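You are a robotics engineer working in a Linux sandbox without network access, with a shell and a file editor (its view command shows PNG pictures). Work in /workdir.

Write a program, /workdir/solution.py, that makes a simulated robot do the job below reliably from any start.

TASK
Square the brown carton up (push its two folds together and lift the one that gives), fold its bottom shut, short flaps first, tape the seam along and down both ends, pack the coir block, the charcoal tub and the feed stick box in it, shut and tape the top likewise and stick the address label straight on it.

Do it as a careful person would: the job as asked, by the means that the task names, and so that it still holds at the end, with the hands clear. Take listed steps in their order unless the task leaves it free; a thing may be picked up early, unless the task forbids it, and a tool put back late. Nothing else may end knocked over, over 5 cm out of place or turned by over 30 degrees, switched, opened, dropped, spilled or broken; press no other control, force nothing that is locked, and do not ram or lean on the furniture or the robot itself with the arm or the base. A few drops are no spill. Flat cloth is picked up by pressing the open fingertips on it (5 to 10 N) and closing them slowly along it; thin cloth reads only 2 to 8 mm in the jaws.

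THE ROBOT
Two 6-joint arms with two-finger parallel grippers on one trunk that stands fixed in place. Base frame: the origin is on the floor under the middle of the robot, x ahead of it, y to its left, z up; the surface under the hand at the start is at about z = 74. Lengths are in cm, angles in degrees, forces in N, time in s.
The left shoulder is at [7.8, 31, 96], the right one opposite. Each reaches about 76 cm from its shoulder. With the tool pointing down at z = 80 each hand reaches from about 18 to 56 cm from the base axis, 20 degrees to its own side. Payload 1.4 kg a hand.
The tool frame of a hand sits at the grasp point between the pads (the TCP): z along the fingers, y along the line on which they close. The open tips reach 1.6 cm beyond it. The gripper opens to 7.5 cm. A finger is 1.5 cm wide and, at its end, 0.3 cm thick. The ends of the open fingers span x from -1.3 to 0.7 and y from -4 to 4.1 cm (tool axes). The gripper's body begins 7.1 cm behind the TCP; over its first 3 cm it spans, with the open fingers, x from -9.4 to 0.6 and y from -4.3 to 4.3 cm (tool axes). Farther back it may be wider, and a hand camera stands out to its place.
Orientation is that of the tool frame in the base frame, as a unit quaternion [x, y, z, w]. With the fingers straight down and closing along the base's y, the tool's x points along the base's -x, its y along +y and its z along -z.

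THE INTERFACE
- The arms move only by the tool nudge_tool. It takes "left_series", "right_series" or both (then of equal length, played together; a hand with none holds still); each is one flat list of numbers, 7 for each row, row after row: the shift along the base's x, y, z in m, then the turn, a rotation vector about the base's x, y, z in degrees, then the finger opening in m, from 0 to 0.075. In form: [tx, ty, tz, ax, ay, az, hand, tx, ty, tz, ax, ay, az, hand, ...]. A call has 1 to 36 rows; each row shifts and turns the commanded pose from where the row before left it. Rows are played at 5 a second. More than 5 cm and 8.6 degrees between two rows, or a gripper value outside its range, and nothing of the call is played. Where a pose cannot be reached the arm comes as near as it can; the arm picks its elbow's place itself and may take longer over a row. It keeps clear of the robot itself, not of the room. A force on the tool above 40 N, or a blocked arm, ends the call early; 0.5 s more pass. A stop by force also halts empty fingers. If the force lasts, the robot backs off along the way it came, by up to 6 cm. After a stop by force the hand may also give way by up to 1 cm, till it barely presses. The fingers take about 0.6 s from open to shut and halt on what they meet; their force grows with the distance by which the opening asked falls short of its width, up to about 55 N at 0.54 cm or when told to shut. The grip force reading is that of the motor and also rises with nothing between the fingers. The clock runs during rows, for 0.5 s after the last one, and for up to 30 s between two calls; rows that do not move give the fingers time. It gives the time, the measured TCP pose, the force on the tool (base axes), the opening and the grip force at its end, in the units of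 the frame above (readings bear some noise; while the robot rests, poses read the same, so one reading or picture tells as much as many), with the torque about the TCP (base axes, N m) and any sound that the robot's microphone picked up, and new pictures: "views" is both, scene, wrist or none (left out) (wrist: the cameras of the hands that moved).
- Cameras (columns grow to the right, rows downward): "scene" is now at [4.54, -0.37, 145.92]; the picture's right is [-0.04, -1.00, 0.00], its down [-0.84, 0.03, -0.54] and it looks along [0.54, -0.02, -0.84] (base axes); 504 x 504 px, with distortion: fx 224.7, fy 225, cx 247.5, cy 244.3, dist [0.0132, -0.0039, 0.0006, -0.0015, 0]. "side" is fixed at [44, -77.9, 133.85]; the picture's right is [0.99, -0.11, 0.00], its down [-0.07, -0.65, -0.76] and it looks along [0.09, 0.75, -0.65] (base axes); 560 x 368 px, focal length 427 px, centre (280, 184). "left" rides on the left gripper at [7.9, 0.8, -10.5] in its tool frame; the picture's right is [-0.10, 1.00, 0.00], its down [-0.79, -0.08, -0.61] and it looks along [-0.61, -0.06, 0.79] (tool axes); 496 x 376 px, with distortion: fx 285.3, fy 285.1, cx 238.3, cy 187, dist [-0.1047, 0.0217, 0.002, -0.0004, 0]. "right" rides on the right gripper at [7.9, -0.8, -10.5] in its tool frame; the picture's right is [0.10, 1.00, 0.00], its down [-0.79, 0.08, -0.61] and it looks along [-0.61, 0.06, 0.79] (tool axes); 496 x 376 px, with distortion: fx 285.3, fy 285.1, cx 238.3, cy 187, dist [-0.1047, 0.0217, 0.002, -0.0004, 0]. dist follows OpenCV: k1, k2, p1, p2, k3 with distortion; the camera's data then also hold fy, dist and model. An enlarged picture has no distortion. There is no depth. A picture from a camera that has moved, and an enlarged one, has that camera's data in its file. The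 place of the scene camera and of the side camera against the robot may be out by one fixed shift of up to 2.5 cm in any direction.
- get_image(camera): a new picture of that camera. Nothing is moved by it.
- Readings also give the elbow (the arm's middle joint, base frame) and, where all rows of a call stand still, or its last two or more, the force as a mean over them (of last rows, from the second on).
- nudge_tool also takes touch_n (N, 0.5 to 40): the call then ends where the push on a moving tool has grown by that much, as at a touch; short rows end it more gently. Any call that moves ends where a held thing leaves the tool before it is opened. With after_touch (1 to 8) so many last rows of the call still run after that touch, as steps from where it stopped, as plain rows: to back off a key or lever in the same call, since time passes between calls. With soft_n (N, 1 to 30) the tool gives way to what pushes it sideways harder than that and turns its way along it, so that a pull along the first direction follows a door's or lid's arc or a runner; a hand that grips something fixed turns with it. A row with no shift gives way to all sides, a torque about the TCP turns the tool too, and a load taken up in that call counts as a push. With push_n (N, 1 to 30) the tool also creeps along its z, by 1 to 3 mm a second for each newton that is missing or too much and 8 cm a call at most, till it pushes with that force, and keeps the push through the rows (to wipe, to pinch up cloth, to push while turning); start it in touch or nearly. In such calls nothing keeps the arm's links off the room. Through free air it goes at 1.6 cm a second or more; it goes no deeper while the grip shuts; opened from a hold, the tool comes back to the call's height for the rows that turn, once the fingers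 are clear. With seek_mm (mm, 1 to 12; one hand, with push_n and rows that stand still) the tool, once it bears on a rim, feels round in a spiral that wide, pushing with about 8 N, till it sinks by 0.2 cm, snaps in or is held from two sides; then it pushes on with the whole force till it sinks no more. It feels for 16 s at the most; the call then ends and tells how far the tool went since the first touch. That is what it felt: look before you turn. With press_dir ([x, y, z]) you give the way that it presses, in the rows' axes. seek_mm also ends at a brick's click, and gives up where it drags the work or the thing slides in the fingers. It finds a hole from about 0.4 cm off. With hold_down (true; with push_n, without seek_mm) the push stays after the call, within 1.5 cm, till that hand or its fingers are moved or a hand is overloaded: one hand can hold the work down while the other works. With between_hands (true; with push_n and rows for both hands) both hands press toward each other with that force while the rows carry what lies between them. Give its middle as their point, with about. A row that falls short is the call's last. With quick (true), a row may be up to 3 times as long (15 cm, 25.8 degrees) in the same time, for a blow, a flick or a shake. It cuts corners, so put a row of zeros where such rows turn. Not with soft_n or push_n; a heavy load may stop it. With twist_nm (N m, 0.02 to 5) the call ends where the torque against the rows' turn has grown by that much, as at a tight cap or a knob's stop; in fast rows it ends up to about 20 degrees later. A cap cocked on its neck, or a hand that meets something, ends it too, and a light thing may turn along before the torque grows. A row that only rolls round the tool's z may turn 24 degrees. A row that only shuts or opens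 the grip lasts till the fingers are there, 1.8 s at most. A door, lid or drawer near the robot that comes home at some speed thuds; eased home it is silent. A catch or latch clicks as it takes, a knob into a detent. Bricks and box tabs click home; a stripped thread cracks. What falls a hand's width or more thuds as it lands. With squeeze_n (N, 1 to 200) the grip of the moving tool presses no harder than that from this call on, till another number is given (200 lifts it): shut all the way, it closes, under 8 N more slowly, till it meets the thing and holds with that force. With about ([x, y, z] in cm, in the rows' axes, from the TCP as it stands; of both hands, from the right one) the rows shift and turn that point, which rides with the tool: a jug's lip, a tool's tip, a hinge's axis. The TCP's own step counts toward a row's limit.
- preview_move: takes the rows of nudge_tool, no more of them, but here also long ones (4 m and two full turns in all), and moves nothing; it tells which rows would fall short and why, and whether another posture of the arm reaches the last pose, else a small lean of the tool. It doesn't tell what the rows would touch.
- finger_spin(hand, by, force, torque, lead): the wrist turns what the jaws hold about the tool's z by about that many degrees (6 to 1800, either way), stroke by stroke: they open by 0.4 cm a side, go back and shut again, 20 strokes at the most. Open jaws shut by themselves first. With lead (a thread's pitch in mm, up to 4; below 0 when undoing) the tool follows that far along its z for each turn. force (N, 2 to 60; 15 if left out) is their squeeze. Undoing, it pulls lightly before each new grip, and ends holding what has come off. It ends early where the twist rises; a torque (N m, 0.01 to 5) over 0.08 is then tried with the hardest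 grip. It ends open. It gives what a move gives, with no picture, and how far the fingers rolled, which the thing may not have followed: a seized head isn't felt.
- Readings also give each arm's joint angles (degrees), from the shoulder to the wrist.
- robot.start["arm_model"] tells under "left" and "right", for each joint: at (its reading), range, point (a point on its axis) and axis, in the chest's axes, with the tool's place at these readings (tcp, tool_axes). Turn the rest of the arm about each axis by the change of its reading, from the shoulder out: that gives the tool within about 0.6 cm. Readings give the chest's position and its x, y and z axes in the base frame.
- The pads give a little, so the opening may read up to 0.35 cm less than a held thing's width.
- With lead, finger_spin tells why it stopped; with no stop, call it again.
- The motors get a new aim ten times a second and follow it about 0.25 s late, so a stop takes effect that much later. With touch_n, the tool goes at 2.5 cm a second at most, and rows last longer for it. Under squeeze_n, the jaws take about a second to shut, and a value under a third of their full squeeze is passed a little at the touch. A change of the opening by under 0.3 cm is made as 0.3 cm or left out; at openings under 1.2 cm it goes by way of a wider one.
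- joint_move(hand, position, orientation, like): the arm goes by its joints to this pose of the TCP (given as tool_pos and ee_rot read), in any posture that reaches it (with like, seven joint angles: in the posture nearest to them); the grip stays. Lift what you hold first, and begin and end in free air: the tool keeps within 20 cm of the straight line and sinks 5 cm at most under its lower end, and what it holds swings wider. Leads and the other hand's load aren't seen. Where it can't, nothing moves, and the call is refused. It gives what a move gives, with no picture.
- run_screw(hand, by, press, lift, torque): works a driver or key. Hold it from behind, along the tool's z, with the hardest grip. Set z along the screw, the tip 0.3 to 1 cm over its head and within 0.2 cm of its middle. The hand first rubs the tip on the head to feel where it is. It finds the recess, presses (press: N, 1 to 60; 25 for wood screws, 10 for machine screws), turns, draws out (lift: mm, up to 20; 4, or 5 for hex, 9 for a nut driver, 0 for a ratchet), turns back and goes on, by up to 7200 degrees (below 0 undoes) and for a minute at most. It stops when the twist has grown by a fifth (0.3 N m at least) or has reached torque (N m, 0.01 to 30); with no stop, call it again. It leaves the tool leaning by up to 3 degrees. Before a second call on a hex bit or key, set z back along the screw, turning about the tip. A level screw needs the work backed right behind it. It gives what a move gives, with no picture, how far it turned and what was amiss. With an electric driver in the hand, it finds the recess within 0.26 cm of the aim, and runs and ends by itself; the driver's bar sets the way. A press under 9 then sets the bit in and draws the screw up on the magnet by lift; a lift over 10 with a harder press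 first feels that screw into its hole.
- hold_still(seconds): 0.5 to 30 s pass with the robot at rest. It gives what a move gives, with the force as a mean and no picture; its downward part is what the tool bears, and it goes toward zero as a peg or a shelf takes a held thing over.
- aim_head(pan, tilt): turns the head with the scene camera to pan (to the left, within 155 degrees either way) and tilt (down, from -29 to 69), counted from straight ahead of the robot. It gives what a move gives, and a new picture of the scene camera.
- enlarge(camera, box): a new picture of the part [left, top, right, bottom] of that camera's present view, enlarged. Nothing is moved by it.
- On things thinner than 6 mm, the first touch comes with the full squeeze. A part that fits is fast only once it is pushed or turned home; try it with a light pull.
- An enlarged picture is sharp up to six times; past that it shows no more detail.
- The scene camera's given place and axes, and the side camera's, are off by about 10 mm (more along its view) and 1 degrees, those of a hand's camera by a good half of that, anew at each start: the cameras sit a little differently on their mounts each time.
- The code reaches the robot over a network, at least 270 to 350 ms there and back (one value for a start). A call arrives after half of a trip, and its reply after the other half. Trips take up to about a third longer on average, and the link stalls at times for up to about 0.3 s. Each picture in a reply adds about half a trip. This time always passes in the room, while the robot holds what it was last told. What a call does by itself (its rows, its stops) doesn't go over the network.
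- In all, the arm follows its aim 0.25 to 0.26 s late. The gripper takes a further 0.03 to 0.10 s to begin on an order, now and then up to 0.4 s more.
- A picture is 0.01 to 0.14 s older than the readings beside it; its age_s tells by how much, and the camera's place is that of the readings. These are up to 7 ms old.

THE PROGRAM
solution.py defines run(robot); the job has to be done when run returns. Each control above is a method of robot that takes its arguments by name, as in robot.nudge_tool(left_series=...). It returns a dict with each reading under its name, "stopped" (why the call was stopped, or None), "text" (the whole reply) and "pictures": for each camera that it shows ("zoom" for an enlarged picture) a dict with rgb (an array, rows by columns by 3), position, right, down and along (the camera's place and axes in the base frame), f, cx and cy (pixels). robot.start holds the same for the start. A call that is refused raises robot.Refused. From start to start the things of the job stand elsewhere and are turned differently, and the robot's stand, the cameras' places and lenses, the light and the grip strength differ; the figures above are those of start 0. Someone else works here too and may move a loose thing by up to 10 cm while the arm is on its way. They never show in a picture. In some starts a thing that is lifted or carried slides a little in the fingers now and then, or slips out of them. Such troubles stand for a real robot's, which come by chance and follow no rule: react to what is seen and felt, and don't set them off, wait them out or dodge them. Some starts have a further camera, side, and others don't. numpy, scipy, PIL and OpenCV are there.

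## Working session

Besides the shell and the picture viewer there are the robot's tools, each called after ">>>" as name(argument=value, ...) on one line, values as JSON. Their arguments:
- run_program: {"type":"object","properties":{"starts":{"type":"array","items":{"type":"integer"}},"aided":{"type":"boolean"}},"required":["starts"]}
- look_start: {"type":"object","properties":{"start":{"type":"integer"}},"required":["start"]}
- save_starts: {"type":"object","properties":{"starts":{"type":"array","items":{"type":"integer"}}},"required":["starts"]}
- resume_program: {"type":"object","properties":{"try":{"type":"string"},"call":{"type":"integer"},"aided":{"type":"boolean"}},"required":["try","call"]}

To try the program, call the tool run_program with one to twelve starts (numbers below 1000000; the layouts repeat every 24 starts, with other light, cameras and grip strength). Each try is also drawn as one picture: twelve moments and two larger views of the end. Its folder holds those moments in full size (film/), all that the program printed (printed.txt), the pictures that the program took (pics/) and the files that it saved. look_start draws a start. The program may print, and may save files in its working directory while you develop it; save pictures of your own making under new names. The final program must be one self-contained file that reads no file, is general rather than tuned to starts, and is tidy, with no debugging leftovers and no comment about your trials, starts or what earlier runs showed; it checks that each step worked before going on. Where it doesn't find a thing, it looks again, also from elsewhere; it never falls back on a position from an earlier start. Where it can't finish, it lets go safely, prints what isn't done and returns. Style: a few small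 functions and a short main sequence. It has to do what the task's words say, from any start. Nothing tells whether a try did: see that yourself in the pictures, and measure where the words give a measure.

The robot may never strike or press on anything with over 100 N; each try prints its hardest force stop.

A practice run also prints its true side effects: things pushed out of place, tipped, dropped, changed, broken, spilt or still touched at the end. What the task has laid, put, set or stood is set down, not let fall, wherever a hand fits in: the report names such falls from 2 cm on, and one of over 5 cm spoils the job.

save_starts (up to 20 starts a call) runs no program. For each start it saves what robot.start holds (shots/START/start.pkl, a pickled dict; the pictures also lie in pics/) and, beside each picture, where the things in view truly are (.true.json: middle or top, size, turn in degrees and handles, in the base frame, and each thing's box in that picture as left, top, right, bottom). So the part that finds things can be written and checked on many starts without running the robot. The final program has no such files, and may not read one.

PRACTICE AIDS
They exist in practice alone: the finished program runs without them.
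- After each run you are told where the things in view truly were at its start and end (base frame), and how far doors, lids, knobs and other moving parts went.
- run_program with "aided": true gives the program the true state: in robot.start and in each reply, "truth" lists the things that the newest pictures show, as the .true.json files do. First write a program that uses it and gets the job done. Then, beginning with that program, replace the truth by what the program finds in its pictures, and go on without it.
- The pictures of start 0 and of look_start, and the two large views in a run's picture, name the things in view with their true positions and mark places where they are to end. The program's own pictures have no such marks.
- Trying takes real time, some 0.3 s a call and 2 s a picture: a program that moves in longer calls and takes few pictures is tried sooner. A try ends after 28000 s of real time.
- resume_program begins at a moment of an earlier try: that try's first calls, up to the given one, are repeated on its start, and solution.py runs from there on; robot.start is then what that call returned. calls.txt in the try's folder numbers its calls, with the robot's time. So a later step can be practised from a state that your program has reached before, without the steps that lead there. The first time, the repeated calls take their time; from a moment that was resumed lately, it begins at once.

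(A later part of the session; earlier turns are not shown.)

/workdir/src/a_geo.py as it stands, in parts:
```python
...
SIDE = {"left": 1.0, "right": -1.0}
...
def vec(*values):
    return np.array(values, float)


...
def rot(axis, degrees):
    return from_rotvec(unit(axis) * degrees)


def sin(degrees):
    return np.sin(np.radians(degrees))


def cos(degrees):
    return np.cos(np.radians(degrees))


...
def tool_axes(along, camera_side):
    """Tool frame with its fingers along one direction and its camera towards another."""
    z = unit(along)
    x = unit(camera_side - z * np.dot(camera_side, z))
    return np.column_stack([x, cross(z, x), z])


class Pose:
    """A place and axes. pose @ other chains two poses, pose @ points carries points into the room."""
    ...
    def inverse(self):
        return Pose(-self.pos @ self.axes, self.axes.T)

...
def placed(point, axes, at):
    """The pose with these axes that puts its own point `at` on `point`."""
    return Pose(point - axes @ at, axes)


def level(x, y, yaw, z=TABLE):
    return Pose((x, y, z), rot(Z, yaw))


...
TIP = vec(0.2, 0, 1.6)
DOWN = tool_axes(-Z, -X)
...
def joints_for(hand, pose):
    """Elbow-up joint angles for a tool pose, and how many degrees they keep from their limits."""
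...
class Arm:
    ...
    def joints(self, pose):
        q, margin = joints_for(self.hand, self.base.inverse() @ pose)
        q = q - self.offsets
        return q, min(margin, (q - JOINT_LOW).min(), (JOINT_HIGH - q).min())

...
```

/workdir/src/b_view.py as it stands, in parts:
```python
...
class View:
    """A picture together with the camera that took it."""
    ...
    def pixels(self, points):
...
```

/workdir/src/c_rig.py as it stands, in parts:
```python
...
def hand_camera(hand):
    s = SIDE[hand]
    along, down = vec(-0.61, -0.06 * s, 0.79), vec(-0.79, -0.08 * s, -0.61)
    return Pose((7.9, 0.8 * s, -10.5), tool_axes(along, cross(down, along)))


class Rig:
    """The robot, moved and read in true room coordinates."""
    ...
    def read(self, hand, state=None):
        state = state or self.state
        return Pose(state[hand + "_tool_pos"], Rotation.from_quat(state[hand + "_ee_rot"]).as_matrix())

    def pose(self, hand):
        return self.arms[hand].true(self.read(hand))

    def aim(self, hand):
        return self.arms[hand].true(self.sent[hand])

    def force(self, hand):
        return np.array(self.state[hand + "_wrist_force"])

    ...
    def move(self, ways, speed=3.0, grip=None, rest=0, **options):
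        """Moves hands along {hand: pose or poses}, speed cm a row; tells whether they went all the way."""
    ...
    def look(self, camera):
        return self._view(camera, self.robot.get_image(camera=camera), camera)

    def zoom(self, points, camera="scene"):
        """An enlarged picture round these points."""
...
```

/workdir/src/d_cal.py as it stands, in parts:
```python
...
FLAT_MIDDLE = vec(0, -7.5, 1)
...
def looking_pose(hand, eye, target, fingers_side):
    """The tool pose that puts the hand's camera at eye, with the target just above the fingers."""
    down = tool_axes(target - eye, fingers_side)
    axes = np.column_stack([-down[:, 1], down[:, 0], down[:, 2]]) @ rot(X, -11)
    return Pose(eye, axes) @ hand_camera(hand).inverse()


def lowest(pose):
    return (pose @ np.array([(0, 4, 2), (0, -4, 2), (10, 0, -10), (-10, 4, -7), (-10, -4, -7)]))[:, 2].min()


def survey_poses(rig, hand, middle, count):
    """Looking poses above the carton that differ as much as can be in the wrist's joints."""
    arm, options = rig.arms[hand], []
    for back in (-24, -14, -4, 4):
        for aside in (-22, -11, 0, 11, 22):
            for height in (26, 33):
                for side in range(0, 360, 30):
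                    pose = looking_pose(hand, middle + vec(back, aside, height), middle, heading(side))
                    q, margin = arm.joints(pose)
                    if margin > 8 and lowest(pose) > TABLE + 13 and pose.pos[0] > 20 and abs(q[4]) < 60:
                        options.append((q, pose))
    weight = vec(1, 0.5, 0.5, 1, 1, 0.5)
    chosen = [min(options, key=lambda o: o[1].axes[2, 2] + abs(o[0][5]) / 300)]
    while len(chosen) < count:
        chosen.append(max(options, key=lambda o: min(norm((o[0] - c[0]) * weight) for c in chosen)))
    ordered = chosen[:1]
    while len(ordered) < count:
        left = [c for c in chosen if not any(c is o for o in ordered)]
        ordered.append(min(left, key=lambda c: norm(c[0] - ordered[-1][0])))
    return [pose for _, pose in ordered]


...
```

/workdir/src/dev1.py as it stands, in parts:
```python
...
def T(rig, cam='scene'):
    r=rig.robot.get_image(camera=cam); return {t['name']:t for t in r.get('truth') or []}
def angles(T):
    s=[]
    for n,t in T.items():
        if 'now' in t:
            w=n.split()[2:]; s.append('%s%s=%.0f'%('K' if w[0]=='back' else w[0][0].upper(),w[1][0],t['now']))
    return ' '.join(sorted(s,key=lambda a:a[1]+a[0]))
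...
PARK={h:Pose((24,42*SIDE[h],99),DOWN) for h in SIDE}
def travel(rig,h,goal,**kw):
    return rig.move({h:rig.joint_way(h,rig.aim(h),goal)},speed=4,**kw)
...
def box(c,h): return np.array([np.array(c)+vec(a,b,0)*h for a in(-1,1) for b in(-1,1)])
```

>>> run_program(starts=[0], aided=true)

```text
start 0: the program ran to its end; ended at 91 s after 34 calls; force stops 0; side effects: none; picture: runs/017_start0/film.png
truly, at the start (base frame, cm): coir block middle [48.6, 3.6, 75.8], turned 7.0 degrees; brown carton inside top [40.8, -13.5, 81.8], turned -93.0 degrees; charcoal tub middle [68.4, -2.0, 76.8], turned -6.0 degrees; feed stick box middle [50.8, 15.9, 75.5], turned -97.0 degrees; address label middle [62.9, 12.0, 81.5], turned -83.0 degrees; brown carton back bottom flap middle [35.5, -28.2, 75.1], turned to 0.0 degrees (shut 90.0, open 0.0); brown carton front bottom flap middle [36.3, -13.2, 74.2], turned to 0.0 degrees (shut 90.0, open 0.0); brown carton right bottom flap middle [35.7, -31.7, 74.4], turned to -0.0 degrees (shut 90.0, open 0.0); brown carton left bottom flap middle [36.9, -9.7, 74.8], turned to 0.0 degrees (shut 90.0, open 0.0); brown carton back wall middle [44.4, -28.7, 75.1], turned to 178.0 degrees (shut 90.0, open 0.0); brown carton right wall middle [44.1, -32.2, 74.4], turned to 2.0 degrees (shut 90.0, open 0.0); brown carton left wall middle [45.4, -10.2, 74.8], turned to 2.0 degrees (shut 90.0, open 0.0); brown carton back top flap middle [53.2, -29.2, 75.1], turned to 0.0 degrees (shut 90.0, open 0.0); brown carton front top flap middle [54.1, -14.2, 74.2], turned to 0.0 degrees (shut 90.0, open 0.0); brown carton left top flap middle [53.9, -10.7, 74.8], turned to 0.0 degrees (shut 90.0, open 0.0); green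 tape gun middle [46.9, -49.0, 76.9], turned 5.0 degrees
truly, at the end (base frame, cm): brown carton middle [45.2, -13.7, 74.2], turned -93.0 degrees; coir block middle [48.6, 3.6, 75.8], turned 7.0 degrees; brown carton inside top [40.8, -13.5, 81.8], turned -93.0 degrees; charcoal tub middle [68.4, -2.0, 76.8], turned -6.0 degrees; feed stick box middle [50.8, 15.9, 75.5], turned -97.0 degrees; address label middle [62.9, 12.0, 81.5], turned -83.0 degrees; brown carton back bottom flap middle [35.5, -28.2, 75.1], turned to 0.0 degrees (shut 90.0, open 0.0); brown carton front bottom flap middle [36.3, -13.2, 74.2], turned to 0.0 degrees (shut 90.0, open 0.0); brown carton right bottom flap middle [35.7, -31.7, 74.4], turned to -0.0 degrees (shut 90.0, open 0.0); brown carton left bottom flap middle [36.9, -9.7, 74.8], turned to 0.0 degrees (shut 90.0, open 0.0); brown carton back wall middle [44.4, -28.7, 75.1], turned to 178.0 degrees (shut 90.0, open 0.0); brown carton right wall middle [44.1, -32.2, 74.4], turned to 2.0 degrees (shut 90.0, open 0.0); brown carton left wall middle [45.4, -10.2, 74.8], turned to 2.0 degrees (shut 90.0, open 0.0); brown carton back top flap middle [53.2, -29.2, 75.1], turned to 0.0 degrees (shut 90.0, open 0.0); brown carton front top flap middle [54.1, -14.2, 74.2], turned to 0.0 degrees (shut 90.0, open 0.0); brown carton left top flap middle [53.9, -10.7, 74.8], turned to 0.0 degrees (shut 90.0, open 0.0)
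truly, parts that move: brown carton back bottom flap turns from 90 (shut) to 0 (open) degrees: 0 at the start, 0 to 0 on the way, 0 at the end; brown carton front bottom flap turns from 90 (shut) to 0 (open) degrees: 0 at the start, 0 to 0 on the way, 0 at the end; brown carton right bottom flap turns from 90 (shut) to 0 (open) degrees: -0 at the start, -0 to -0 on the way, -0 at the end; brown carton left bottom flap turns from 90 (shut) to 0 (open) degrees: 0 at the start, 0 to 0 on the way, 0 at the end; brown carton back wall turns from 90 (shut) to 0 (open) degrees: 178 at the start, 178 to 178 on the way, 178 at the end; brown carton right wall turns from 90 (shut) to 0 (open) degrees: 2 at the start, 2 to 2 on the way, 2 at the end; brown carton left wall turns from 90 (shut) to 0 (open) degrees: 2 at the start, 2 to 2 on the way, 2 at the end; brown carton back top flap turns from 90 (shut) to 0 (open) degrees: 0 at the start, 0 to 0 on the way, 0 at the end
-- cal done, call 33, t 87
```

```bash
cd /workdir && sed -i "s/'+stay' not in fl/'+away' in fl/" m && cat >> src/dev1.py <<'EOF'
def ortho(view,origin,ex,ey,x0,x1,y0,y1,k=30,grid=True):
    "picture of the plane origin+x*ex+y*ey with a cm grid"
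    xs=np.arange(x0,x1,1/k); ys=np.arange(y1,y0,-1/k); P=origin+xs[None,:,None]*ex+ys[:,None,None]*ey
    px=view.pixels(P).astype(np.float32); im=cv2.remap(view.rgb,px[...,0],px[...,1],cv2.INTER_CUBIC).copy()
    if grid:
        for x in range(int(np.ceil(x0)),int(x1)+1):
            for y in range(int(np.ceil(y0)),int(y1)+1): cv2.circle(im,(int((x-x0)*k),int((y1-y)*k)),2 if x%5==0 and y%5==0 else 1,(255,0,0) if x and y else (0,255,0),-1)
    return im
def keep(name,obj):
    import pickle; pickle.dump(obj,open(name+'.pkl','wb'))
EOF
cat > tmp/e.py <<'EOF'
def finger(job):
    rig=job.rig
    travel(rig,'right',Pose((36,-10,90),DOWN),grip=0)
    travel(rig,'left',looking_pose('left',vec(35,17,96),vec(37,-10,95),Z),rest=2)
    v=rig.look('left'); P=rig.pose('right'); z=rig.zoom(P@np.array([(2,0,3),(-4,0,-3)]),'left')
    a=ortho(v,P.pos,P.axes[:,0],-P.axes[:,2],-12,12,-3,21,20); b=ortho(z,P.pos,P.axes[:,0],-P.axes[:,2],-4,2,-2.5,3.5,80)
    travel(rig,'right',Pose((36,-10,90),rot(Z,-90)@DOWN),rest=2)
    v=rig.look('left'); P=rig.pose('right'); z=rig.zoom(P@np.array([(0,3,3),(0,-3,-3)]),'left')
    c=ortho(v,P@vec(.5,0,0),P.axes[:,1],-P.axes[:,2],-12,12,-3,21,20); d=ortho(z,P@vec(.5,0,0),P.axes[:,1],-P.axes[:,2],-3,3,-2.5,3.5,80)
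    cv2.imwrite('f.png',np.hstack([a,b,c,d])[...,::-1])
    travel(rig,'left',PARK['left'])
    g=job.T['green tape gun']; G=level(*g['centre'][:2],g['yaw']); V=[]
    for eye,tg,fs in(((0,0,30),(0,0,0),X),((11,0,22),(11,0,0),X),((-9,-2,24),(-9,-2,0),X),((8,18,16),(11,0,3),Z),((6,-18,16),(11,0,3),Z),((-8,18,16),(-6,0,3),Z)):
        p=looking_pose('right',G@vec(*eye),G@vec(*tg),fs); 
        if rig.arms['right'].joints(p)[1]<0 or lowest(p)<81: print('no',eye,rig.arms['right'].joints(p),lowest(p)); continue
        travel(rig,'right',p+Z*6,grip=7.5); rig.move({'right':p},rest=2); V.append(rig.look('right')); rig.move({'right':p+Z*6})
    keep('gun',(G,V))
EOF
./m finger 017 cal
```

```text
resume 017_start0 call 33
```

>>> resume_program(try="017_start0", call=33, aided=true)

```text
start 0: the program ran to its end; ended at 108 s after 8 calls; force stops 0; side effects: none; picture: runs/018_start0/film.png
truly, at the start (base frame, cm): coir block middle [48.6, 3.6, 75.8], turned 7.0 degrees; brown carton inside top [40.8, -13.5, 81.8], turned -93.0 degrees; charcoal tub middle [68.4, -2.0, 76.8], turned -6.0 degrees; feed stick box middle [50.8, 15.9, 75.5], turned -97.0 degrees; address label middle [62.9, 12.0, 81.5], turned -83.0 degrees; brown carton back bottom flap middle [35.5, -28.2, 75.1], turned to 0.0 degrees (shut 90.0, open 0.0); brown carton front bottom flap middle [36.3, -13.2, 74.2], turned to 0.0 degrees (shut 90.0, open 0.0); brown carton right bottom flap middle [35.7, -31.7, 74.4], turned to -0.0 degrees (shut 90.0, open 0.0); brown carton left bottom flap middle [36.9, -9.7, 74.8], turned to 0.0 degrees (shut 90.0, open 0.0); brown carton back wall middle [44.4, -28.7, 75.1], turned to 178.0 degrees (shut 90.0, open 0.0); brown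 carton right wall middle [44.1, -32.2, 74.4], turned to 2.0 degrees (shut 90.0, open 0.0); brown carton left wall middle [45.4, -10.2, 74.8], turned to 2.0 degrees (shut 90.0, open 0.0); brown carton back top flap middle [53.2, -29.2, 75.1], turned to 0.0 degrees (shut 90.0, open 0.0); brown carton front top flap middle [54.1, -14.2, 74.2], turned to 0.0 degrees (shut 90.0, open 0.0); brown carton left top flap middle [53.9, -10.7, 74.8], turned to 0.0 degrees (shut 90.0, open 0.0); green tape gun middle [46.9, -49.0, 76.9], turned 5.0 degrees
truly, at the end (base frame, cm): brown carton middle [45.2, -13.7, 74.2], turned -93.0 degrees; coir block middle [48.6, 3.6, 75.8], turned 7.0 degrees; brown carton inside top [40.8, -13.5, 81.8], turned -93.0 degrees; charcoal tub middle [68.4, -2.0, 76.8], turned -6.0 degrees; feed stick box middle [50.8, 15.9, 75.5], turned -97.0 degrees; address label middle [62.9, 12.0, 81.5], turned -83.0 degrees; brown carton left bottom flap middle [36.9, -9.7, 74.8], turned to 0.0 degrees (shut 90.0, open 0.0); brown carton front bottom flap middle [36.3, -13.2, 74.2], turned to 0.0 degrees (shut 90.0, open 0.0); brown carton left wall middle [45.4, -10.2, 74.8], turned to 2.0 degrees (shut 90.0, open 0.0); brown carton back bottom flap middle [35.5, -28.2, 75.1], turned to 0.0 degrees (shut 90.0, open 0.0); brown carton left top flap middle [53.9, -10.7, 74.8], turned to 0.0 degrees (shut 90.0, open 0.0); brown carton front top flap middle [54.1, -14.2, 74.2], turned to 0.0 degrees (shut 90.0, open 0.0); brown carton back wall middle [44.4, -28.7, 75.1], turned to 178.0 degrees (shut 90.0, open 0.0); brown carton right bottom flap middle [35.7, -31.7, 74.4], turned to -0.0 degrees (shut 90.0, open 0.0); brown carton right wall middle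 [44.1, -32.2, 74.4], turned to 2.0 degrees (shut 90.0, open 0.0); brown carton back top flap middle [53.2, -29.2, 75.1], turned to 0.0 degrees (shut 90.0, open 0.0)
truly, parts that move: brown carton back bottom flap turns from 90 (shut) to 0 (open) degrees: 0 at the start, 0 to 0 on the way, 0 at the end; brown carton front bottom flap turns from 90 (shut) to 0 (open) degrees: 0 at the start, 0 to 0 on the way, 0 at the end; brown carton right bottom flap turns from 90 (shut) to 0 (open) degrees: -0 at the start, -0 to -0 on the way, -0 at the end; brown carton left bottom flap turns from 90 (shut) to 0 (open) degrees: 0 at the start, 0 to 0 on the way, 0 at the end; brown carton back wall turns from 90 (shut) to 0 (open) degrees: 178 at the start, 178 to 178 on the way, 178 at the end; brown carton right wall turns from 90 (shut) to 0 (open) degrees: 2 at the start, 2 to 2 on the way, 2 at the end; brown carton left wall turns from 90 (shut) to 0 (open) degrees: 2 at the start, 2 to 2 on the way, 2 at the end; brown carton back top flap turns from 90 (shut) to 0 (open) degrees: 0 at the start, 0 to 0 on the way, 0 at the end
Traceback (most recent call last):
  File "solution.py", line 644, in run
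    step(job); job.rig.robot=None
    ~~~~^^^^^
  File "solution.py", line 611, in finger
    g=job.T['green tape gun']; G=level(*g['centre'][:2],g['yaw']); V=[]
      ~~~~~^^^^^^^^^^^^^^^^^^
KeyError: 'green tape gun'
```

View /workdir/runs/018_start0/f.png

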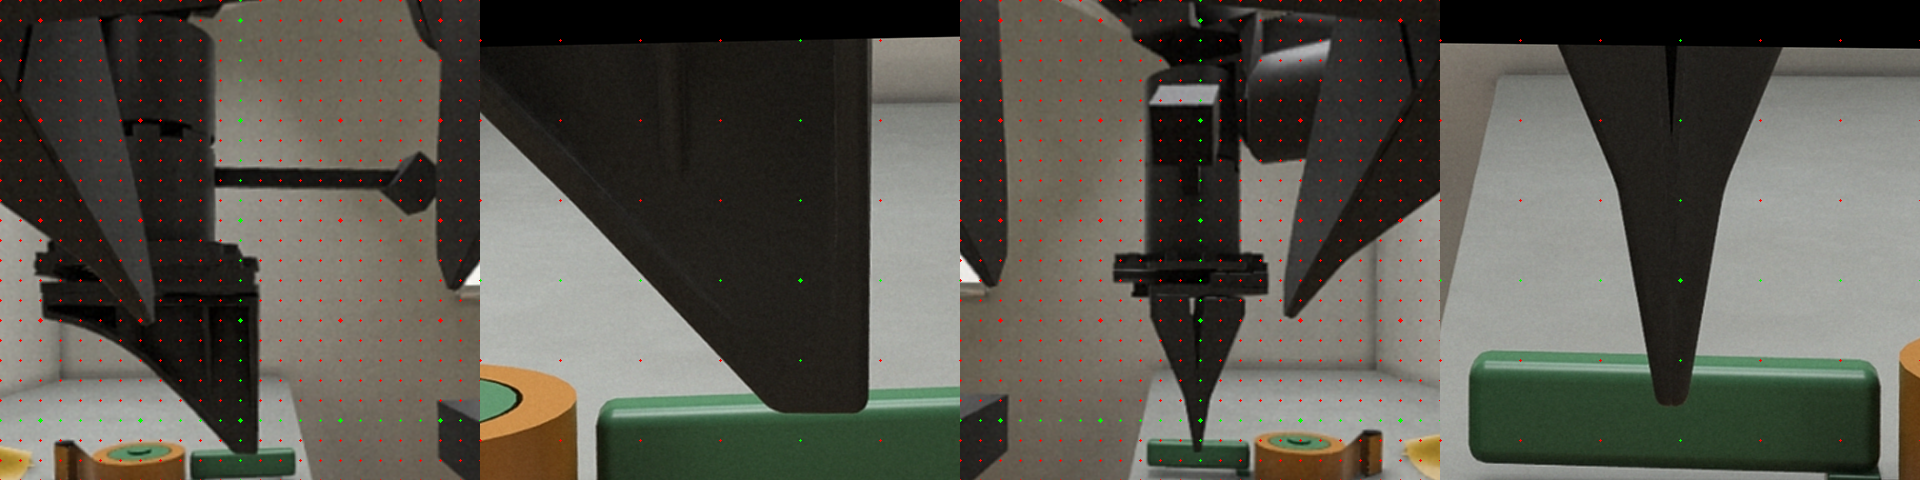

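```bash
cd /workdir
cat >> src/dev1.py <<'EOF'
def tip(frame,p,axes,at=TIP): return placed(frame@vec(*p),frame.axes@axes,at)
def tipof(rig,h,frame,at=TIP): return frame.inverse()@(rig.pose(h)@at)
def st(rig,tag,frame,*hands):
    for h in hands or SIDE:
        print(tag,h[0],'tip',tipof(rig,h,frame),'cmd',frame.inverse()@(rig.aim(h)@TIP),'F',(rig.force(h)@frame.axes).round(0),(rig.state['stopped'] or '')[:40])
def zs(rig,c,h=20,tag=''):
    px=View(rig.robot.start['pictures']['scene']); v=rig.zoom(box(c,h)); t={t['name']:t for t in rig.robot.log[-1][3].get('truth') or []}
    print('  ',tag,angles(t),*['%s y%s t%s'%(x['centre'],x['yaw'],x['tilt']) for n,x in t.items() if n=='brown carton']); return t
EOF
cat > tmp/e.py <<'EOF'
def crack(job):
    rig=job.rig; F=job.flat
    AL=tool_axes(vec(sin(15),-sin(15),-1),Y); AR=DOWN
    print(rig.arms['left'].joints(tip(F,(-12.5,-1,0),AL)))
    travel(rig,'left',tip(F,(-13.6,-1,12),AL),grip=0); travel(rig,'right',tip(F,(-4,-27.2,12),AR),grip=0)
    rig.move({'left':tip(F,(-13.6,-1,1),AL),'right':tip(F,(-4,-27.2,1),AR)},rest=2); st(rig,'above',F)
    for h in SIDE:
        rig.move({h:rig.aim(h)+Z*-2.5},speed=.3,touch_n=7); st(rig,'touch',F,h)
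    z=tipof(rig,'left',F)[2]; zr=tipof(rig,'right',F)[2]
    rig.move({'left':tip(F,(-13.6,-1,z+.7),AL),'right':tip(F,(-4,-27.2,zr+.4),AR)},rest=1); st(rig,'up',F)
    rig.move({'left':tip(F,(-12.0,-1,z+.7),AL)},speed=.5,rest=1); st(rig,'in',F,'left')
    rig.move({'left':tip(F,(-12.0,-1,z-.2),AL)},speed=.5,rest=1); st(rig,'press',F,'left')
    zs(rig,F@vec(-12,-1,0),6)
    job.AR=AR
def lift(job):
    rig=job.rig; F=job.flat; AR=job.AR
    for th,push in((2,1.5),(6,1.5),(12,1.5),(20,1.2),(30,1)):
        rig.move({'right':tip(F,(-4,-11-15*cos(th)-.4+push,15*sin(th)-.1),AR)},speed=.5,rest=1); st(rig,'th%d'%th,F,'right')
        zs(rig,F@FLAT_MIDDLE,20)
EOF
./m crack,lift 017 cal
```

```text
resume 017_start0 call 33
```

>>> resume_program(try="017_start0", call=33, aided=true)

```text
start 0: the program ran to its end; ended at 112 s after 19 calls; force stops 0; side effects: none; picture: runs/019_start0/film.png
truly, at the start (base frame, cm): coir block middle [48.6, 3.6, 75.8], turned 7.0 degrees; brown carton inside top [40.8, -13.5, 81.8], turned -93.0 degrees; charcoal tub middle [68.4, -2.0, 76.8], turned -6.0 degrees; feed stick box middle [50.8, 15.9, 75.5], turned -97.0 degrees; address label middle [62.9, 12.0, 81.5], turned -83.0 degrees; brown carton back bottom flap middle [35.5, -28.2, 75.1], turned to 0.0 degrees (shut 90.0, open 0.0); brown carton front bottom flap middle [36.3, -13.2, 74.2], turned to 0.0 degrees (shut 90.0, open 0.0); brown carton right bottom flap middle [35.7, -31.7, 74.4], turned to -0.0 degrees (shut 90.0, open 0.0); brown carton left bottom flap middle [36.9, -9.7, 74.8], turned to 0.0 degrees (shut 90.0, open 0.0); brown carton back wall middle [44.4, -28.7, 75.1], turned to 178.0 degrees (shut 90.0, open 0.0); brown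 carton right wall middle [44.1, -32.2, 74.4], turned to 2.0 degrees (shut 90.0, open 0.0); brown carton left wall middle [45.4, -10.2, 74.8], turned to 2.0 degrees (shut 90.0, open 0.0); brown carton back top flap middle [53.2, -29.2, 75.1], turned to 0.0 degrees (shut 90.0, open 0.0); brown carton front top flap middle [54.1, -14.2, 74.2], turned to 0.0 degrees (shut 90.0, open 0.0); brown carton left top flap middle [53.9, -10.7, 74.8], turned to 0.0 degrees (shut 90.0, open 0.0); green tape gun middle [46.9, -49.0, 76.9], turned 5.0 degrees
truly, at the end (base frame, cm): brown carton middle [45.2, -13.7, 74.2], turned -93.0 degrees; coir block middle [48.6, 3.6, 75.8], turned 7.0 degrees; brown carton inside top [40.8, -13.5, 81.8], turned -93.0 degrees; charcoal tub middle [68.4, -2.0, 76.8], turned -6.0 degrees; feed stick box middle [50.8, 15.9, 75.5], turned -97.0 degrees; address label middle [62.9, 12.0, 81.5], turned -83.0 degrees; brown carton left bottom flap middle [36.9, -9.7, 74.8], turned to 0.0 degrees (shut 90.0, open 0.0); brown carton front bottom flap middle [36.3, -13.2, 74.2], turned to 0.0 degrees (shut 90.0, open 0.0); brown carton left wall middle [45.4, -10.2, 74.8], turned to 2.0 degrees (shut 90.0, open 0.0); brown carton back bottom flap middle [35.5, -28.2, 75.1], turned to 0.0 degrees (shut 90.0, open 0.0); brown carton right bottom flap middle [35.7, -31.7, 74.4], turned to -0.0 degrees (shut 90.0, open 0.0); brown carton back wall middle [44.4, -28.7, 75.1], turned to 178.0 degrees (shut 90.0, open 0.0); brown carton left top flap middle [53.9, -10.7, 74.8], turned to 0.0 degrees (shut 90.0, open 0.0); brown carton front top flap middle [54.1, -14.2, 74.2], turned to 0.0 degrees (shut 90.0, open 0.0); brown carton right wall middle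 [44.1, -32.2, 74.4], turned to 2.0 degrees (shut 90.0, open 0.0); brown carton back top flap middle [53.2, -29.2, 75.1], turned to 0.0 degrees (shut 90.0, open 0.0)
truly, parts that move: brown carton back bottom flap turns from 90 (shut) to 0 (open) degrees: 0 at the start, 0 to 0 on the way, 0 at the end; brown carton front bottom flap turns from 90 (shut) to 0 (open) degrees: 0 at the start, 0 to 0 on the way, 0 at the end; brown carton right bottom flap turns from 90 (shut) to 0 (open) degrees: -0 at the start, -0 to -0 on the way, -0 at the end; brown carton left bottom flap turns from 90 (shut) to 0 (open) degrees: 0 at the start, 0 to 0 on the way, 0 at the end; brown carton back wall turns from 90 (shut) to 0 (open) degrees: 178 at the start, 178 to 178 on the way, 178 at the end; brown carton right wall turns from 90 (shut) to 0 (open) degrees: 2 at the start, 2 to 2 on the way, 2 at the end; brown carton left wall turns from 90 (shut) to 0 (open) degrees: 2 at the start, 2 to 2 on the way, 2 at the end; brown carton back top flap turns from 90 (shut) to 0 (open) degrees: 0 at the start, 0 to 0 on the way, 0 at the end
(array([-62.99,  56.18,  75.2 ,  28.72,  -4.02,  34.25]), 26.76574817905194)
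above l tip [-12.37  -0.    12.07] cmd [-12.37  -0.    12.07] F [ 6. -3. -0.] 
above r tip [-19.97  -7.25  13.5 ] cmd [-19.97  -7.25  13.5 ] F [-5.  5.  1.] 
touch l tip [-12.43   0.01  11.98] cmd [-12.43   0.01  11.98] F [ 4. -4. -0.] 
touch r tip [-19.71  -6.6   12.83] cmd [-19.71  -6.6   12.83] F [-0.  0. -1.] stopped in row 5 (right hand): the force
up l tip [-11.69   0.33  11.92] cmd [-11.69   0.33  11.92] F [ 1.  2. -1.] 
up r tip [-19.6   -6.75  12.87] cmd [-19.6   -6.75  12.87] F [-4.  2.  1.] 
in l tip [-11.69   0.33  11.92] cmd [-11.69   0.33  11.92] F [ 1.  2. -1.] 
press l tip [-11.69   0.32  11.92] cmd [-11.69   0.32  11.92] F [ 0.  1. -2.] 
    Fb=0 Kb=0 Lb=0 Rb=-0 Ft=0 Kt=0 Lt=0 Kw=178 Lw=2 Rw=2 [45.2, -13.7, 74.2] y-93.0 t0
-- crack done, call 42, t 103
th2 r tip [-18.98  -6.74  12.6 ] cmd [-18.98  -6.74  12.6 ] F [-7.  5.  6.] 
    Fb=0 Kb=0 Lb=0 Rb=-0 Ft=0 Kt=0 Lt=0 Kw=178 Lw=2 Rw=2 [45.2, -13.7, 74.2] y-93.0 t0
th6 r tip [-18.64  -6.83  12.42] cmd [-18.64  -6.83  12.42] F [-10.   5.   6.] 
    Fb=0 Kb=0 Lb=0 Rb=-0 Ft=0 Kt=0 Lt=0 Kw=178 Lw=2 Rw=2 [45.2, -13.7, 74.2] y-93.0 t0
th12 r tip [-18.62  -6.83  12.43] cmd [-18.62  -6.83  12.43] F [-10.   5.   7.] 
    Fb=0 Kb=0 Lb=0 Rb=-0 Ft=0 Kt=0 Lt=0 Kw=178 Lw=2 Rw=2 [45.2, -13.7, 74.2] y-93.0 t0
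th20 r tip [-18.62  -6.83  12.43] cmd [-18.62  -6.83  12.43] F [-11.   4.   7.] 
    Fb=0 Kb=0 Lb=0 Rb=-0 Ft=0 Kt=0 Lt=0 Kw=178 Lw=2 Rw=2 [45.2, -13.7, 74.2] y-93.0 t0
th30 r tip [-18.61  -6.83  12.43] cmd [-18.61  -6.83  12.43] F [-9.  5.  8.] 
    Fb=0 Kb=0 Lb=0 Rb=-0 Ft=0 Kt=0 Lt=0 Kw=178 Lw=2 Rw=2 [45.2, -13.7, 74.2] y-93.0 t0
-- lift done, call 52, t 112
```

```bash
cd /workdir && sed -n 32,40p runs/019_start0/calls.txt | cut -c1-260; sed -n 32,42p runs/018_start0/calls.txt | cut -c1-200; ls runs/019_start0/film
```

```text
32 87.3 s nudge_tool
33 87.7 s get_image
34 93.9 s nudge_tool
35 95.5 s nudge_tool
36 96.6 s nudge_tool
37 97.8 s nudge_tool
38 99.7 s nudge_tool
39 100.8 s nudge_tool
40 101.8 s nudge_tool
32 87.3 s nudge_tool
33 87.7 s get_image
34 90.9 s nudge_tool
35 96.2 s nudge_tool
36 96.5 s get_image
37 97.0 s enlarge
38 101.5 s nudge_tool
39 101.8 s get_image
40 102.4 s enlarge
41 107.4 s nudge_tool
00_87s.png
01_88s.png
02_88s.png
03_94s.png
04_94s.png
05_100s.png
06_100s.png
07_105s.png
08_105s.png
09_111s.png
10_111s.png
11_112s.png
```

View /workdir/runs/019_start0/film.png

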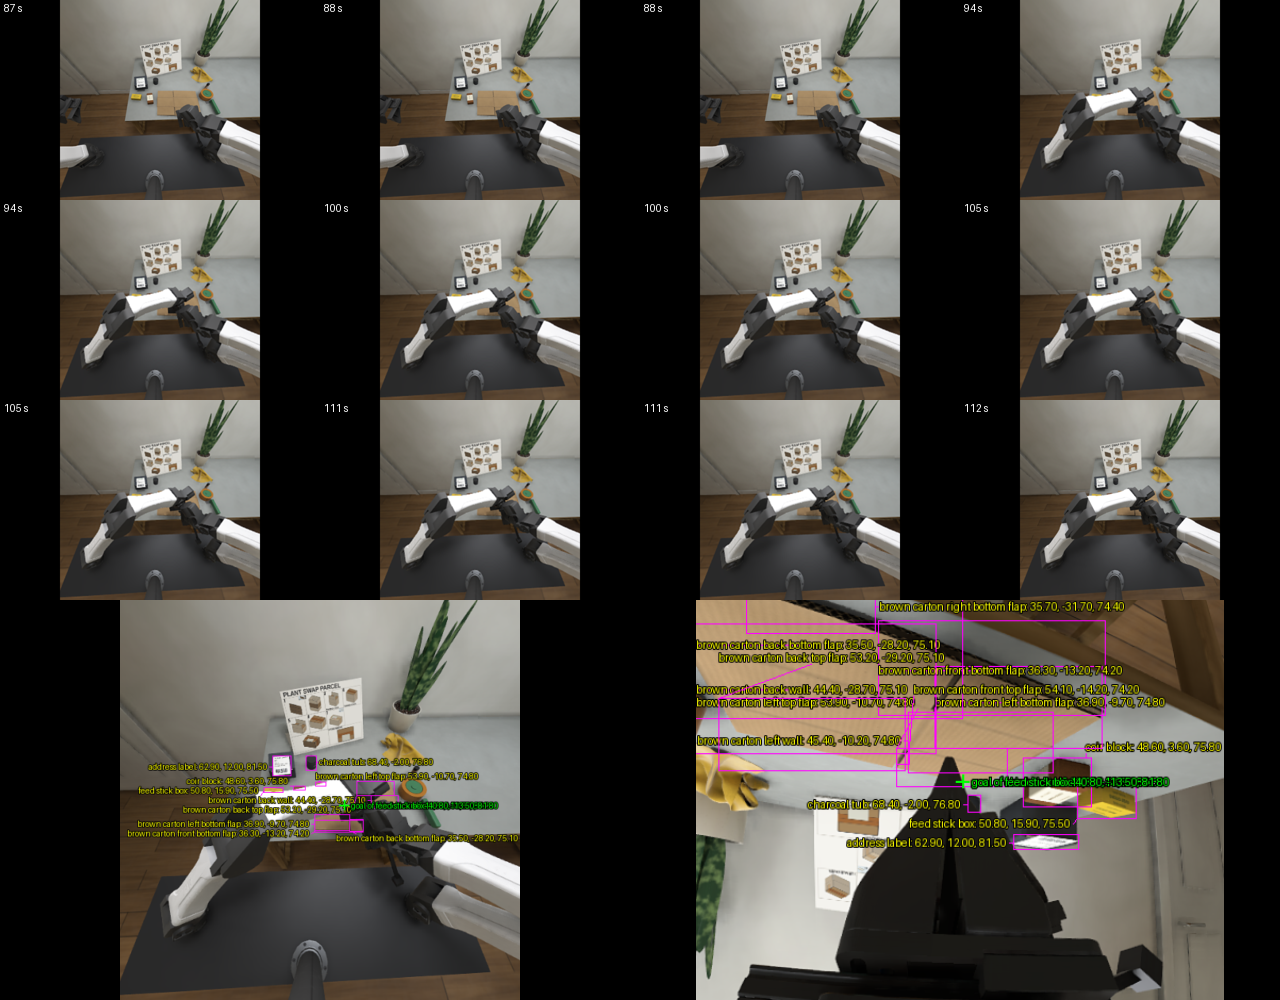

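```bash
cd /workdir && cat > tmp/ld.py <<'EOF'
import glob,sys,types,pickle
__name__='sol'
exec(''.join(open(f).read() for f in sorted(glob.glob('/workdir/src/[a-y]_*.py'))+['/workdir/src/dev1.py']))
m=types.ModuleType('sol'); m.__dict__.update(globals()); sys.modules['sol']=m
def ck(run,name): return pickle.load(open(glob.glob('/workdir/runs/%s*/ck_%s.pkl'%(run,name))[0],'rb'))[2]
EOF
python3 - <<'EOF'
exec(open('/workdir/tmp/ld.py').read())
j=ck('017','cal'); s=j.rig.state; print(s['right_tool_pos'],s['right_joint angles'],j.rig.arms['right'].errors.round(1),j.rig.arms['left'].errors.round(1))
j=ck('019','crack'); s=j.rig.state; print(s['text'])
for p in survey_poses(j.rig,'right',j.flat@FLAT_MIDDLE,7): print(p.pos,joints_for('right',p)[0].round())
EOF
```

```text
[24.1, -20.59, 89.41] [46.3, -33.6, 0.0, 152.8, 31.6, 119.5, 24.9] [-0.5  0.2  0.1  1.3 -1.7  0.4  0.6  0.2 -0.1 -0.2 -0.2 -0.5  0.  -0.2 -0. ] [-0.2  0.2 -0.2  0.8 -1.2 -1.5  0.1  0.1 -0.  -0.3 -0.1 -0.2 -0.2 -0.  -0.1]
t: 102.9
left_tool_pos: [33.27, -12.57, 87.28]
left_ee_rot: [0.712, 0.679, -0.003, 0.177]
left_wrist_force: [0.4, 1.2, -2.1]
left_torque: [0.26, 0.12, 0.2]
left_gripper_width: 0.0
left_gripper_force: 39.5
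left_joint angles: [61.6, 45.7, 0.0, 66.2, 48.3, 94.9, -32.0]
left_elbow: [15.9, 11.61, 114.51]
left hand out of reach, approached as far as the arm can: row 1 (row 1: the arm would meet the other arm; short by 0.4 cm and 1.0 degrees)
right_tool_pos: [24.28, -19.05, 88.75]
right_ee_rot: [-0.124, 0.932, -0.021, 0.339]
right_wrist_force: [-3.5, 1.5, 0.8]
right_torque: [-0.09, -0.26, 0.12]
right_gripper_width: 0.0
right_gripper_force: 42.2
right_joint angles: [45.8, -32.5, 0.0, 154.0, 26.8, 115.2, 23.5]
right_elbow: [-2.5, -38.7, 118.29]
left joints allow a turn about the tool's z of: [0.0, -150.0]
chest position: [-0.01, -0.01, 96.0]
chest axes: [[1.0, 0.0, 0.0], [0.0, 1.0, 0.0], [0.0, 0.0, 1.0]]
head pan, tilt: [-2.3, 57.2]
[ 38.54 -19.71  90.52] [25. 27. 89. 65. 15.  1.]
[ 37.49 -34.88  93.2 ] [-17.  27.  85.  78. -26. -41.]
[ 27.29 -34.18  93.81] [ -7. -56. 157.  37. -10. -90.]
[ 26.36 -27.17  97.16] [ 54. -61. 162.  40.  44. -91.]
[ 29.45 -15.86  93.1 ] [ 26. -27. 144.  33.   7.  92.]
[ 42.27 -23.37  95.14] [ -8.  17. 101.  60. -27.  87.]
[ 27.48 -30.66  96.81] [-51. -10. 146.  55. -60.  55.]
```

```bash
cd /workdir && cat >> src/dev1.py <<'EOF'
_move=Rig.move
def _dbg(s,ways,**k):
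    ok=_move(s,ways,**k)
    if not ok and not k.get('touch_n'): print('  !! call',s.robot.n,[l[:230] for l in s.state['text'].split('\n') if 'reach' in l or l.startswith('stop')],[s.state[h+'_joint angles'] for h in ways])
    return ok
Rig.move=_dbg
EOF
./m cal
```

```text
(no output)
```

>>> run_program(starts=[0], aided=true)

```text
start 0: the program ran to its end; ended at 89 s after 33 calls; force stops 0; side effects: none; picture: runs/020_start0/film.png
truly, at the start (base frame, cm): coir block middle [48.6, 3.6, 75.8], turned 7.0 degrees; brown carton inside top [40.8, -13.5, 81.8], turned -93.0 degrees; charcoal tub middle [68.4, -2.0, 76.8], turned -6.0 degrees; feed stick box middle [50.8, 15.9, 75.5], turned -97.0 degrees; address label middle [62.9, 12.0, 81.5], turned -83.0 degrees; brown carton back bottom flap middle [35.5, -28.2, 75.1], turned to 0.0 degrees (shut 90.0, open 0.0); brown carton front bottom flap middle [36.3, -13.2, 74.2], turned to 0.0 degrees (shut 90.0, open 0.0); brown carton right bottom flap middle [35.7, -31.7, 74.4], turned to -0.0 degrees (shut 90.0, open 0.0); brown carton left bottom flap middle [36.9, -9.7, 74.8], turned to 0.0 degrees (shut 90.0, open 0.0); brown carton back wall middle [44.4, -28.7, 75.1], turned to 178.0 degrees (shut 90.0, open 0.0); brown carton right wall middle [44.1, -32.2, 74.4], turned to 2.0 degrees (shut 90.0, open 0.0); brown carton left wall middle [45.4, -10.2, 74.8], turned to 2.0 degrees (shut 90.0, open 0.0); brown carton back top flap middle [53.2, -29.2, 75.1], turned to 0.0 degrees (shut 90.0, open 0.0); brown carton front top flap middle [54.1, -14.2, 74.2], turned to 0.0 degrees (shut 90.0, open 0.0); brown carton left top flap middle [53.9, -10.7, 74.8], turned to 0.0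 degrees (shut 90.0, open 0.0); green tape gun middle [46.9, -49.0, 76.9], turned 5.0 degrees
truly, at the end (base frame, cm): brown carton middle [45.2, -13.7, 74.2], turned -93.0 degrees; coir block middle [48.6, 3.6, 75.8], turned 7.0 degrees; brown carton inside top [40.8, -13.5, 81.8], turned -93.0 degrees; charcoal tub middle [68.4, -2.0, 76.8], turned -6.0 degrees; feed stick box middle [50.8, 15.9, 75.5], turned -97.0 degrees; address label middle [62.9, 12.0, 81.5], turned -83.0 degrees; brown carton back bottom flap middle [35.5, -28.2, 75.1], turned to 0.0 degrees (shut 90.0, open 0.0); brown carton front bottom flap middle [36.3, -13.2, 74.2], turned to 0.0 degrees (shut 90.0, open 0.0); brown carton right bottom flap middle [35.7, -31.7, 74.4], turned to -0.0 degrees (shut 90.0, open 0.0); brown carton left bottom flap middle [36.9, -9.7, 74.8], turned to 0.0 degrees (shut 90.0, open 0.0); brown carton back wall middle [44.4, -28.7, 75.1], turned to 178.0 degrees (shut 90.0, open 0.0); brown carton right wall middle [44.1, -32.2, 74.4], turned to 2.0 degrees (shut 90.0, open 0.0); brown carton left wall middle [45.4, -10.2, 74.8], turned to 2.0 degrees (shut 90.0, open 0.0); brown carton back top flap middle [53.2, -29.2, 75.1], turned to 0.0 degrees (shut 90.0, open 0.0); brown carton front top flap middle [54.1, -14.2, 74.2], turned to 0.0 degrees (shut 90.0, open 0.0); brown carton left top flap middle [53.9, -10.7, 74.8], turned to 0.0 degrees (shut 90.0, open 0.0)
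truly, parts that move: brown carton back bottom flap turns from 90 (shut) to 0 (open) degrees: 0 at the start, 0 to 0 on the way, 0 at the end; brown carton front bottom flap turns from 90 (shut) to 0 (open) degrees: 0 at the start, 0 to 0 on the way, 0 at the end; brown carton right bottom flap turns from 90 (shut) to 0 (open) degrees: -0 at the start, -0 to -0 on the way, -0 at the end; brown carton left bottom flap turns from 90 (shut) to 0 (open) degrees: 0 at the start, 0 to 0 on the way, 0 at the end; brown carton back wall turns from 90 (shut) to 0 (open) degrees: 178 at the start, 178 to 178 on the way, 178 at the end; brown carton right wall turns from 90 (shut) to 0 (open) degrees: 2 at the start, 2 to 2 on the way, 2 at the end; brown carton left wall turns from 90 (shut) to 0 (open) degrees: 2 at the start, 2 to 2 on the way, 2 at the end; brown carton back top flap turns from 90 (shut) to 0 (open) degrees: 0 at the start, 0 to 0 on the way, 0 at the end
  !! call 11 ["right hand out of reach, approached as far as the arm can: row 13 (row 13: the arm would meet the robot's body; short by 0.3 cm and 4.0 degrees)"] [[46.5, -33.3, 0.0, 152.7, 31.8, 120.0, 26.0]]
  !! call 13 ["right hand out of reach, approached as far as the arm can: row 1 (row 1: the arm would meet the robot's body; short by 1.1 cm and 4.0 degrees)"] [[46.3, -33.3, 0.0, 152.7, 31.6, 120.0, 25.9]]
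  !! call 15 ["right hand out of reach, approached as far as the arm can: row 1 (row 1: the arm would meet the robot's body; short by 0.2 cm and 4.0 degrees)"] [[46.3, -33.3, 0.0, 152.7, 31.6, 120.0, 25.9]]
  !! call 17 ["right hand out of reach, approached as far as the arm can: row 1 (row 1: the arm would meet the robot's body; short by 1.8 cm and 4.0 degrees)"] [[46.4, -33.3, 0.0, 152.7, 31.6, 120.0, 25.9]]
  !! call 20 ['left hand out of reach, approached as far as the arm can: row 8 (row 8: the arm would meet the other arm; short by 0.4 cm and 2.0 degrees)'] [[64.5, 35.8, 0.0, 67.1, 57.5, 114.7, -17.0]]
  !! call 22 ['left hand out of reach, approached as far as the arm can: row 1 (row 1: the arm would meet the other arm; short by 0.3 cm and 7.0 degrees)'] [[64.5, 35.7, 0.0, 67.1, 57.5, 114.7, -17.1]]
-- cal done, call 33, t 88
```

```bash
cd /workdir
python3 - <<'EOF'
import re
s=open('/workdir/src/d_cal.py').read()
s=s.replace("and pose.pos[0] > 20 and abs(q[4]) < 60:","and (pose @ hand_camera(hand)).pos[0] > 21 and q[1] > -25 and abs(q[4]) < 60:")
open('/workdir/src/d_cal.py','w').write(s)
EOF
./m cal,crack,lift
```

```text
(no output)
```

>>> run_program(starts=[0], aided=true)

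```text
start 0: the program ran to its end; ended at 142 s after 54 calls; force stops 0; side effects: swap carton front bottom is still touched; picture: runs/021_start0/film.png
truly, at the start (base frame, cm): coir block middle [48.6, 3.6, 75.8], turned 7.0 degrees; brown carton inside top [40.8, -13.5, 81.8], turned -93.0 degrees; charcoal tub middle [68.4, -2.0, 76.8], turned -6.0 degrees; feed stick box middle [50.8, 15.9, 75.5], turned -97.0 degrees; address label middle [62.9, 12.0, 81.5], turned -83.0 degrees; brown carton back bottom flap middle [35.5, -28.2, 75.1], turned to 0.0 degrees (shut 90.0, open 0.0); brown carton front bottom flap middle [36.3, -13.2, 74.2], turned to 0.0 degrees (shut 90.0, open 0.0); brown carton right bottom flap middle [35.7, -31.7, 74.4], turned to -0.0 degrees (shut 90.0, open 0.0); brown carton left bottom flap middle [36.9, -9.7, 74.8], turned to 0.0 degrees (shut 90.0, open 0.0); brown carton back wall middle [44.4, -28.7, 75.1], turned to 178.0 degrees (shut 90.0, open 0.0); brown carton right wall middle [44.1, -32.2, 74.4], turned to 2.0 degrees (shut 90.0, open 0.0); brown carton left wall middle [45.4, -10.2, 74.8], turned to 2.0 degrees (shut 90.0, open 0.0); brown carton back top flap middle [53.2, -29.2, 75.1], turned to 0.0 degrees (shut 90.0, open 0.0); brown carton front top flap middle [54.1, -14.2, 74.2], turned to 0.0 degrees (shut 90.0, open 0.0); brown carton left top flap middle [53.9, -10.7, 74.8], turned to 0.0 degrees (shut 90.0, open 0.0); green tape gun middle [46.9, -49.0, 76.9], turned 5.0 degrees
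truly, at the end (base frame, cm): coir block middle [48.6, 3.6, 75.8], turned 7.0 degrees; brown carton inside top [41.4, -12.8, 81.9], turned -93.0 degrees; charcoal tub middle [68.4, -2.0, 76.8], turned -6.0 degrees; feed stick box middle [50.8, 15.9, 75.5], turned -97.0 degrees; address label middle [62.9, 12.0, 81.5], turned -83.0 degrees; brown carton front bottom flap middle [36.9, -12.6, 74.2], turned to -0.1 degrees (shut 90.0, open 0.0); brown carton left bottom flap middle [37.5, -9.1, 74.8], turned to 0.2 degrees (shut 90.0, open 0.0); brown carton right bottom flap middle [36.3, -31.1, 74.4], turned to -0.0 degrees (shut 90.0, open 0.0); brown carton right wall middle [44.8, -31.6, 74.4], turned to 2.0 degrees (shut 90.0, open 0.0); brown carton back wall middle [45.0, -28.1, 75.1], turned to 178.0 degrees (shut 90.0, open 0.0); brown carton back bottom flap middle [36.1, -27.6, 75.1], turned to 0.1 degrees (shut 90.0, open 0.0); brown carton left wall middle [46.0, -9.6, 74.8], turned to 2.0 degrees (shut 90.0, open 0.0); green tape gun middle [46.9, -49.0, 76.9], turned 5.0 degrees; brown carton back top flap middle [53.8, -28.5, 75.1], turned to 0.0 degrees (shut 90.0, open 0.0); brown carton front top flap middle [54.7, -13.6, 74.2], turned to 0.1 degrees (shut 90.0, open 0.0); brown carton left top flap middle [54.5, -10.0, 74.8], turned to 0.0 degrees (shut 90.0, open 0.0)
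truly, parts that move: brown carton back bottom flap turns from 90 (shut) to 0 (open) degrees: 0 at the start, 0 to 0.1 on the way, 0.1 at the end; brown carton front bottom flap turns from 90 (shut) to 0 (open) degrees: 0 at the start, -0.1 to 0 on the way, -0.1 at the end; brown carton right bottom flap turns from 90 (shut) to 0 (open) degrees: -0 at the start, -0 to -0 on the way, -0 at the end; brown carton left bottom flap turns from 90 (shut) to 0 (open) degrees: 0 at the start, 0 to 0.2 on the way, 0.2 at the end; brown carton back wall turns from 90 (shut) to 0 (open) degrees: 178 at the start, 169.5 to 178 on the way, 178 at the end; brown carton right wall turns from 90 (shut) to 0 (open) degrees: 2 at the start, 2 to 10.5 on the way, 2 at the end; brown carton left wall turns from 90 (shut) to 0 (open) degrees: 2 at the start, 2 to 10.5 on the way, 2 at the end; brown carton back top flap turns from 90 (shut) to 0 (open) degrees: 0 at the start, 0 to 0 on the way, 0 at the end
-- cal done, call 35, t 109
(array([-62.96,  56.35,  73.79,  30.29,  -4.07,  34.87]), 25.786581486959932)
above l tip [-13.43  -1.41   1.18] cmd [-13.6  -1.    1. ] F [-0. -0.  1.] 
above r tip [ -4.   -27.1    1.14] cmd [ -4.  -27.2   1. ] F [-0. -0.  1.] 
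touch l tip [-13.61  -1.27   0.08] cmd [-13.61  -1.27   0.08] F [-0.  1.  1.] stopped in row 6 (left hand): the force 
touch r tip [ -4.11 -27.13   0.1 ] cmd [ -4.11 -27.13   0.1 ] F [ 2. -0.  1.] stopped in row 7 (right hand): the force
up l tip [-13.66  -0.98   0.66] cmd [-13.6   -1.     0.79] F [ 3. -4. -1.] 
up r tip [ -4.07 -27.11   0.26] cmd [ -4.  -27.2   0.5] F [ 0. -0. -2.] 
in l tip [-11.98  -0.88   0.93] cmd [-12.    -1.     0.79] F [-3.  3.  0.] 
press l tip [-12.03  -1.01   0.32] cmd [-12.    -1.    -0.11] F [-3.  5.  5.] 
    Fb=-0 Kb=0 Lb=0 Rb=-0 Ft=0 Kt=0 Lt=0 Kw=178 Lw=2 Rw=2
-- crack done, call 44, t 129
th2 r tip [ -3.54 -25.91   0.24] cmd [ -4.   -24.89   0.42] F [ 4. -4. -1.] 
    Fb=-0 Kb=0 Lb=0 Rb=-0 Ft=0 Kt=0 Lt=0 Kw=178 Lw=2 Rw=2
th6 r tip [ -3.49 -25.8    1.25] cmd [ -4.   -24.82   1.47] F [ 1. -3. -3.] 
    Fb=-0 Kb=0 Lb=0 Rb=-0 Ft=0 Kt=0 Lt=0 Kw=174 Lw=6 Rw=6
th12 r tip [ -3.32 -25.35   2.68] cmd [ -4.   -24.57   3.02] F [ 1. -4. -2.] 
    Fb=-0 Kb=0 Lb=0 Rb=-0 Ft=0 Kt=0 Lt=0 Kw=170 Lw=10 Rw=10
th20 r tip [ -3.9  -24.46   4.91] cmd [ -4.   -24.3    5.03] F [ 6. -1. -1.] 
    Fb=-0 Kb=0 Lb=0 Rb=-0 Ft=0 Kt=0 Lt=0 Kw=178 Lw=2 Rw=2
th30 r tip [ -3.93 -23.62   7.19] cmd [ -4.   -23.39   7.4 ] F [ 1. -0. -0.] 
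    Fb=-0 Kb=0 Lb=0 Rb=-0 Ft=0 Kt=0 Lt=0 Kw=178 Lw=2 Rw=2
-- lift done, call 54, t 141
```

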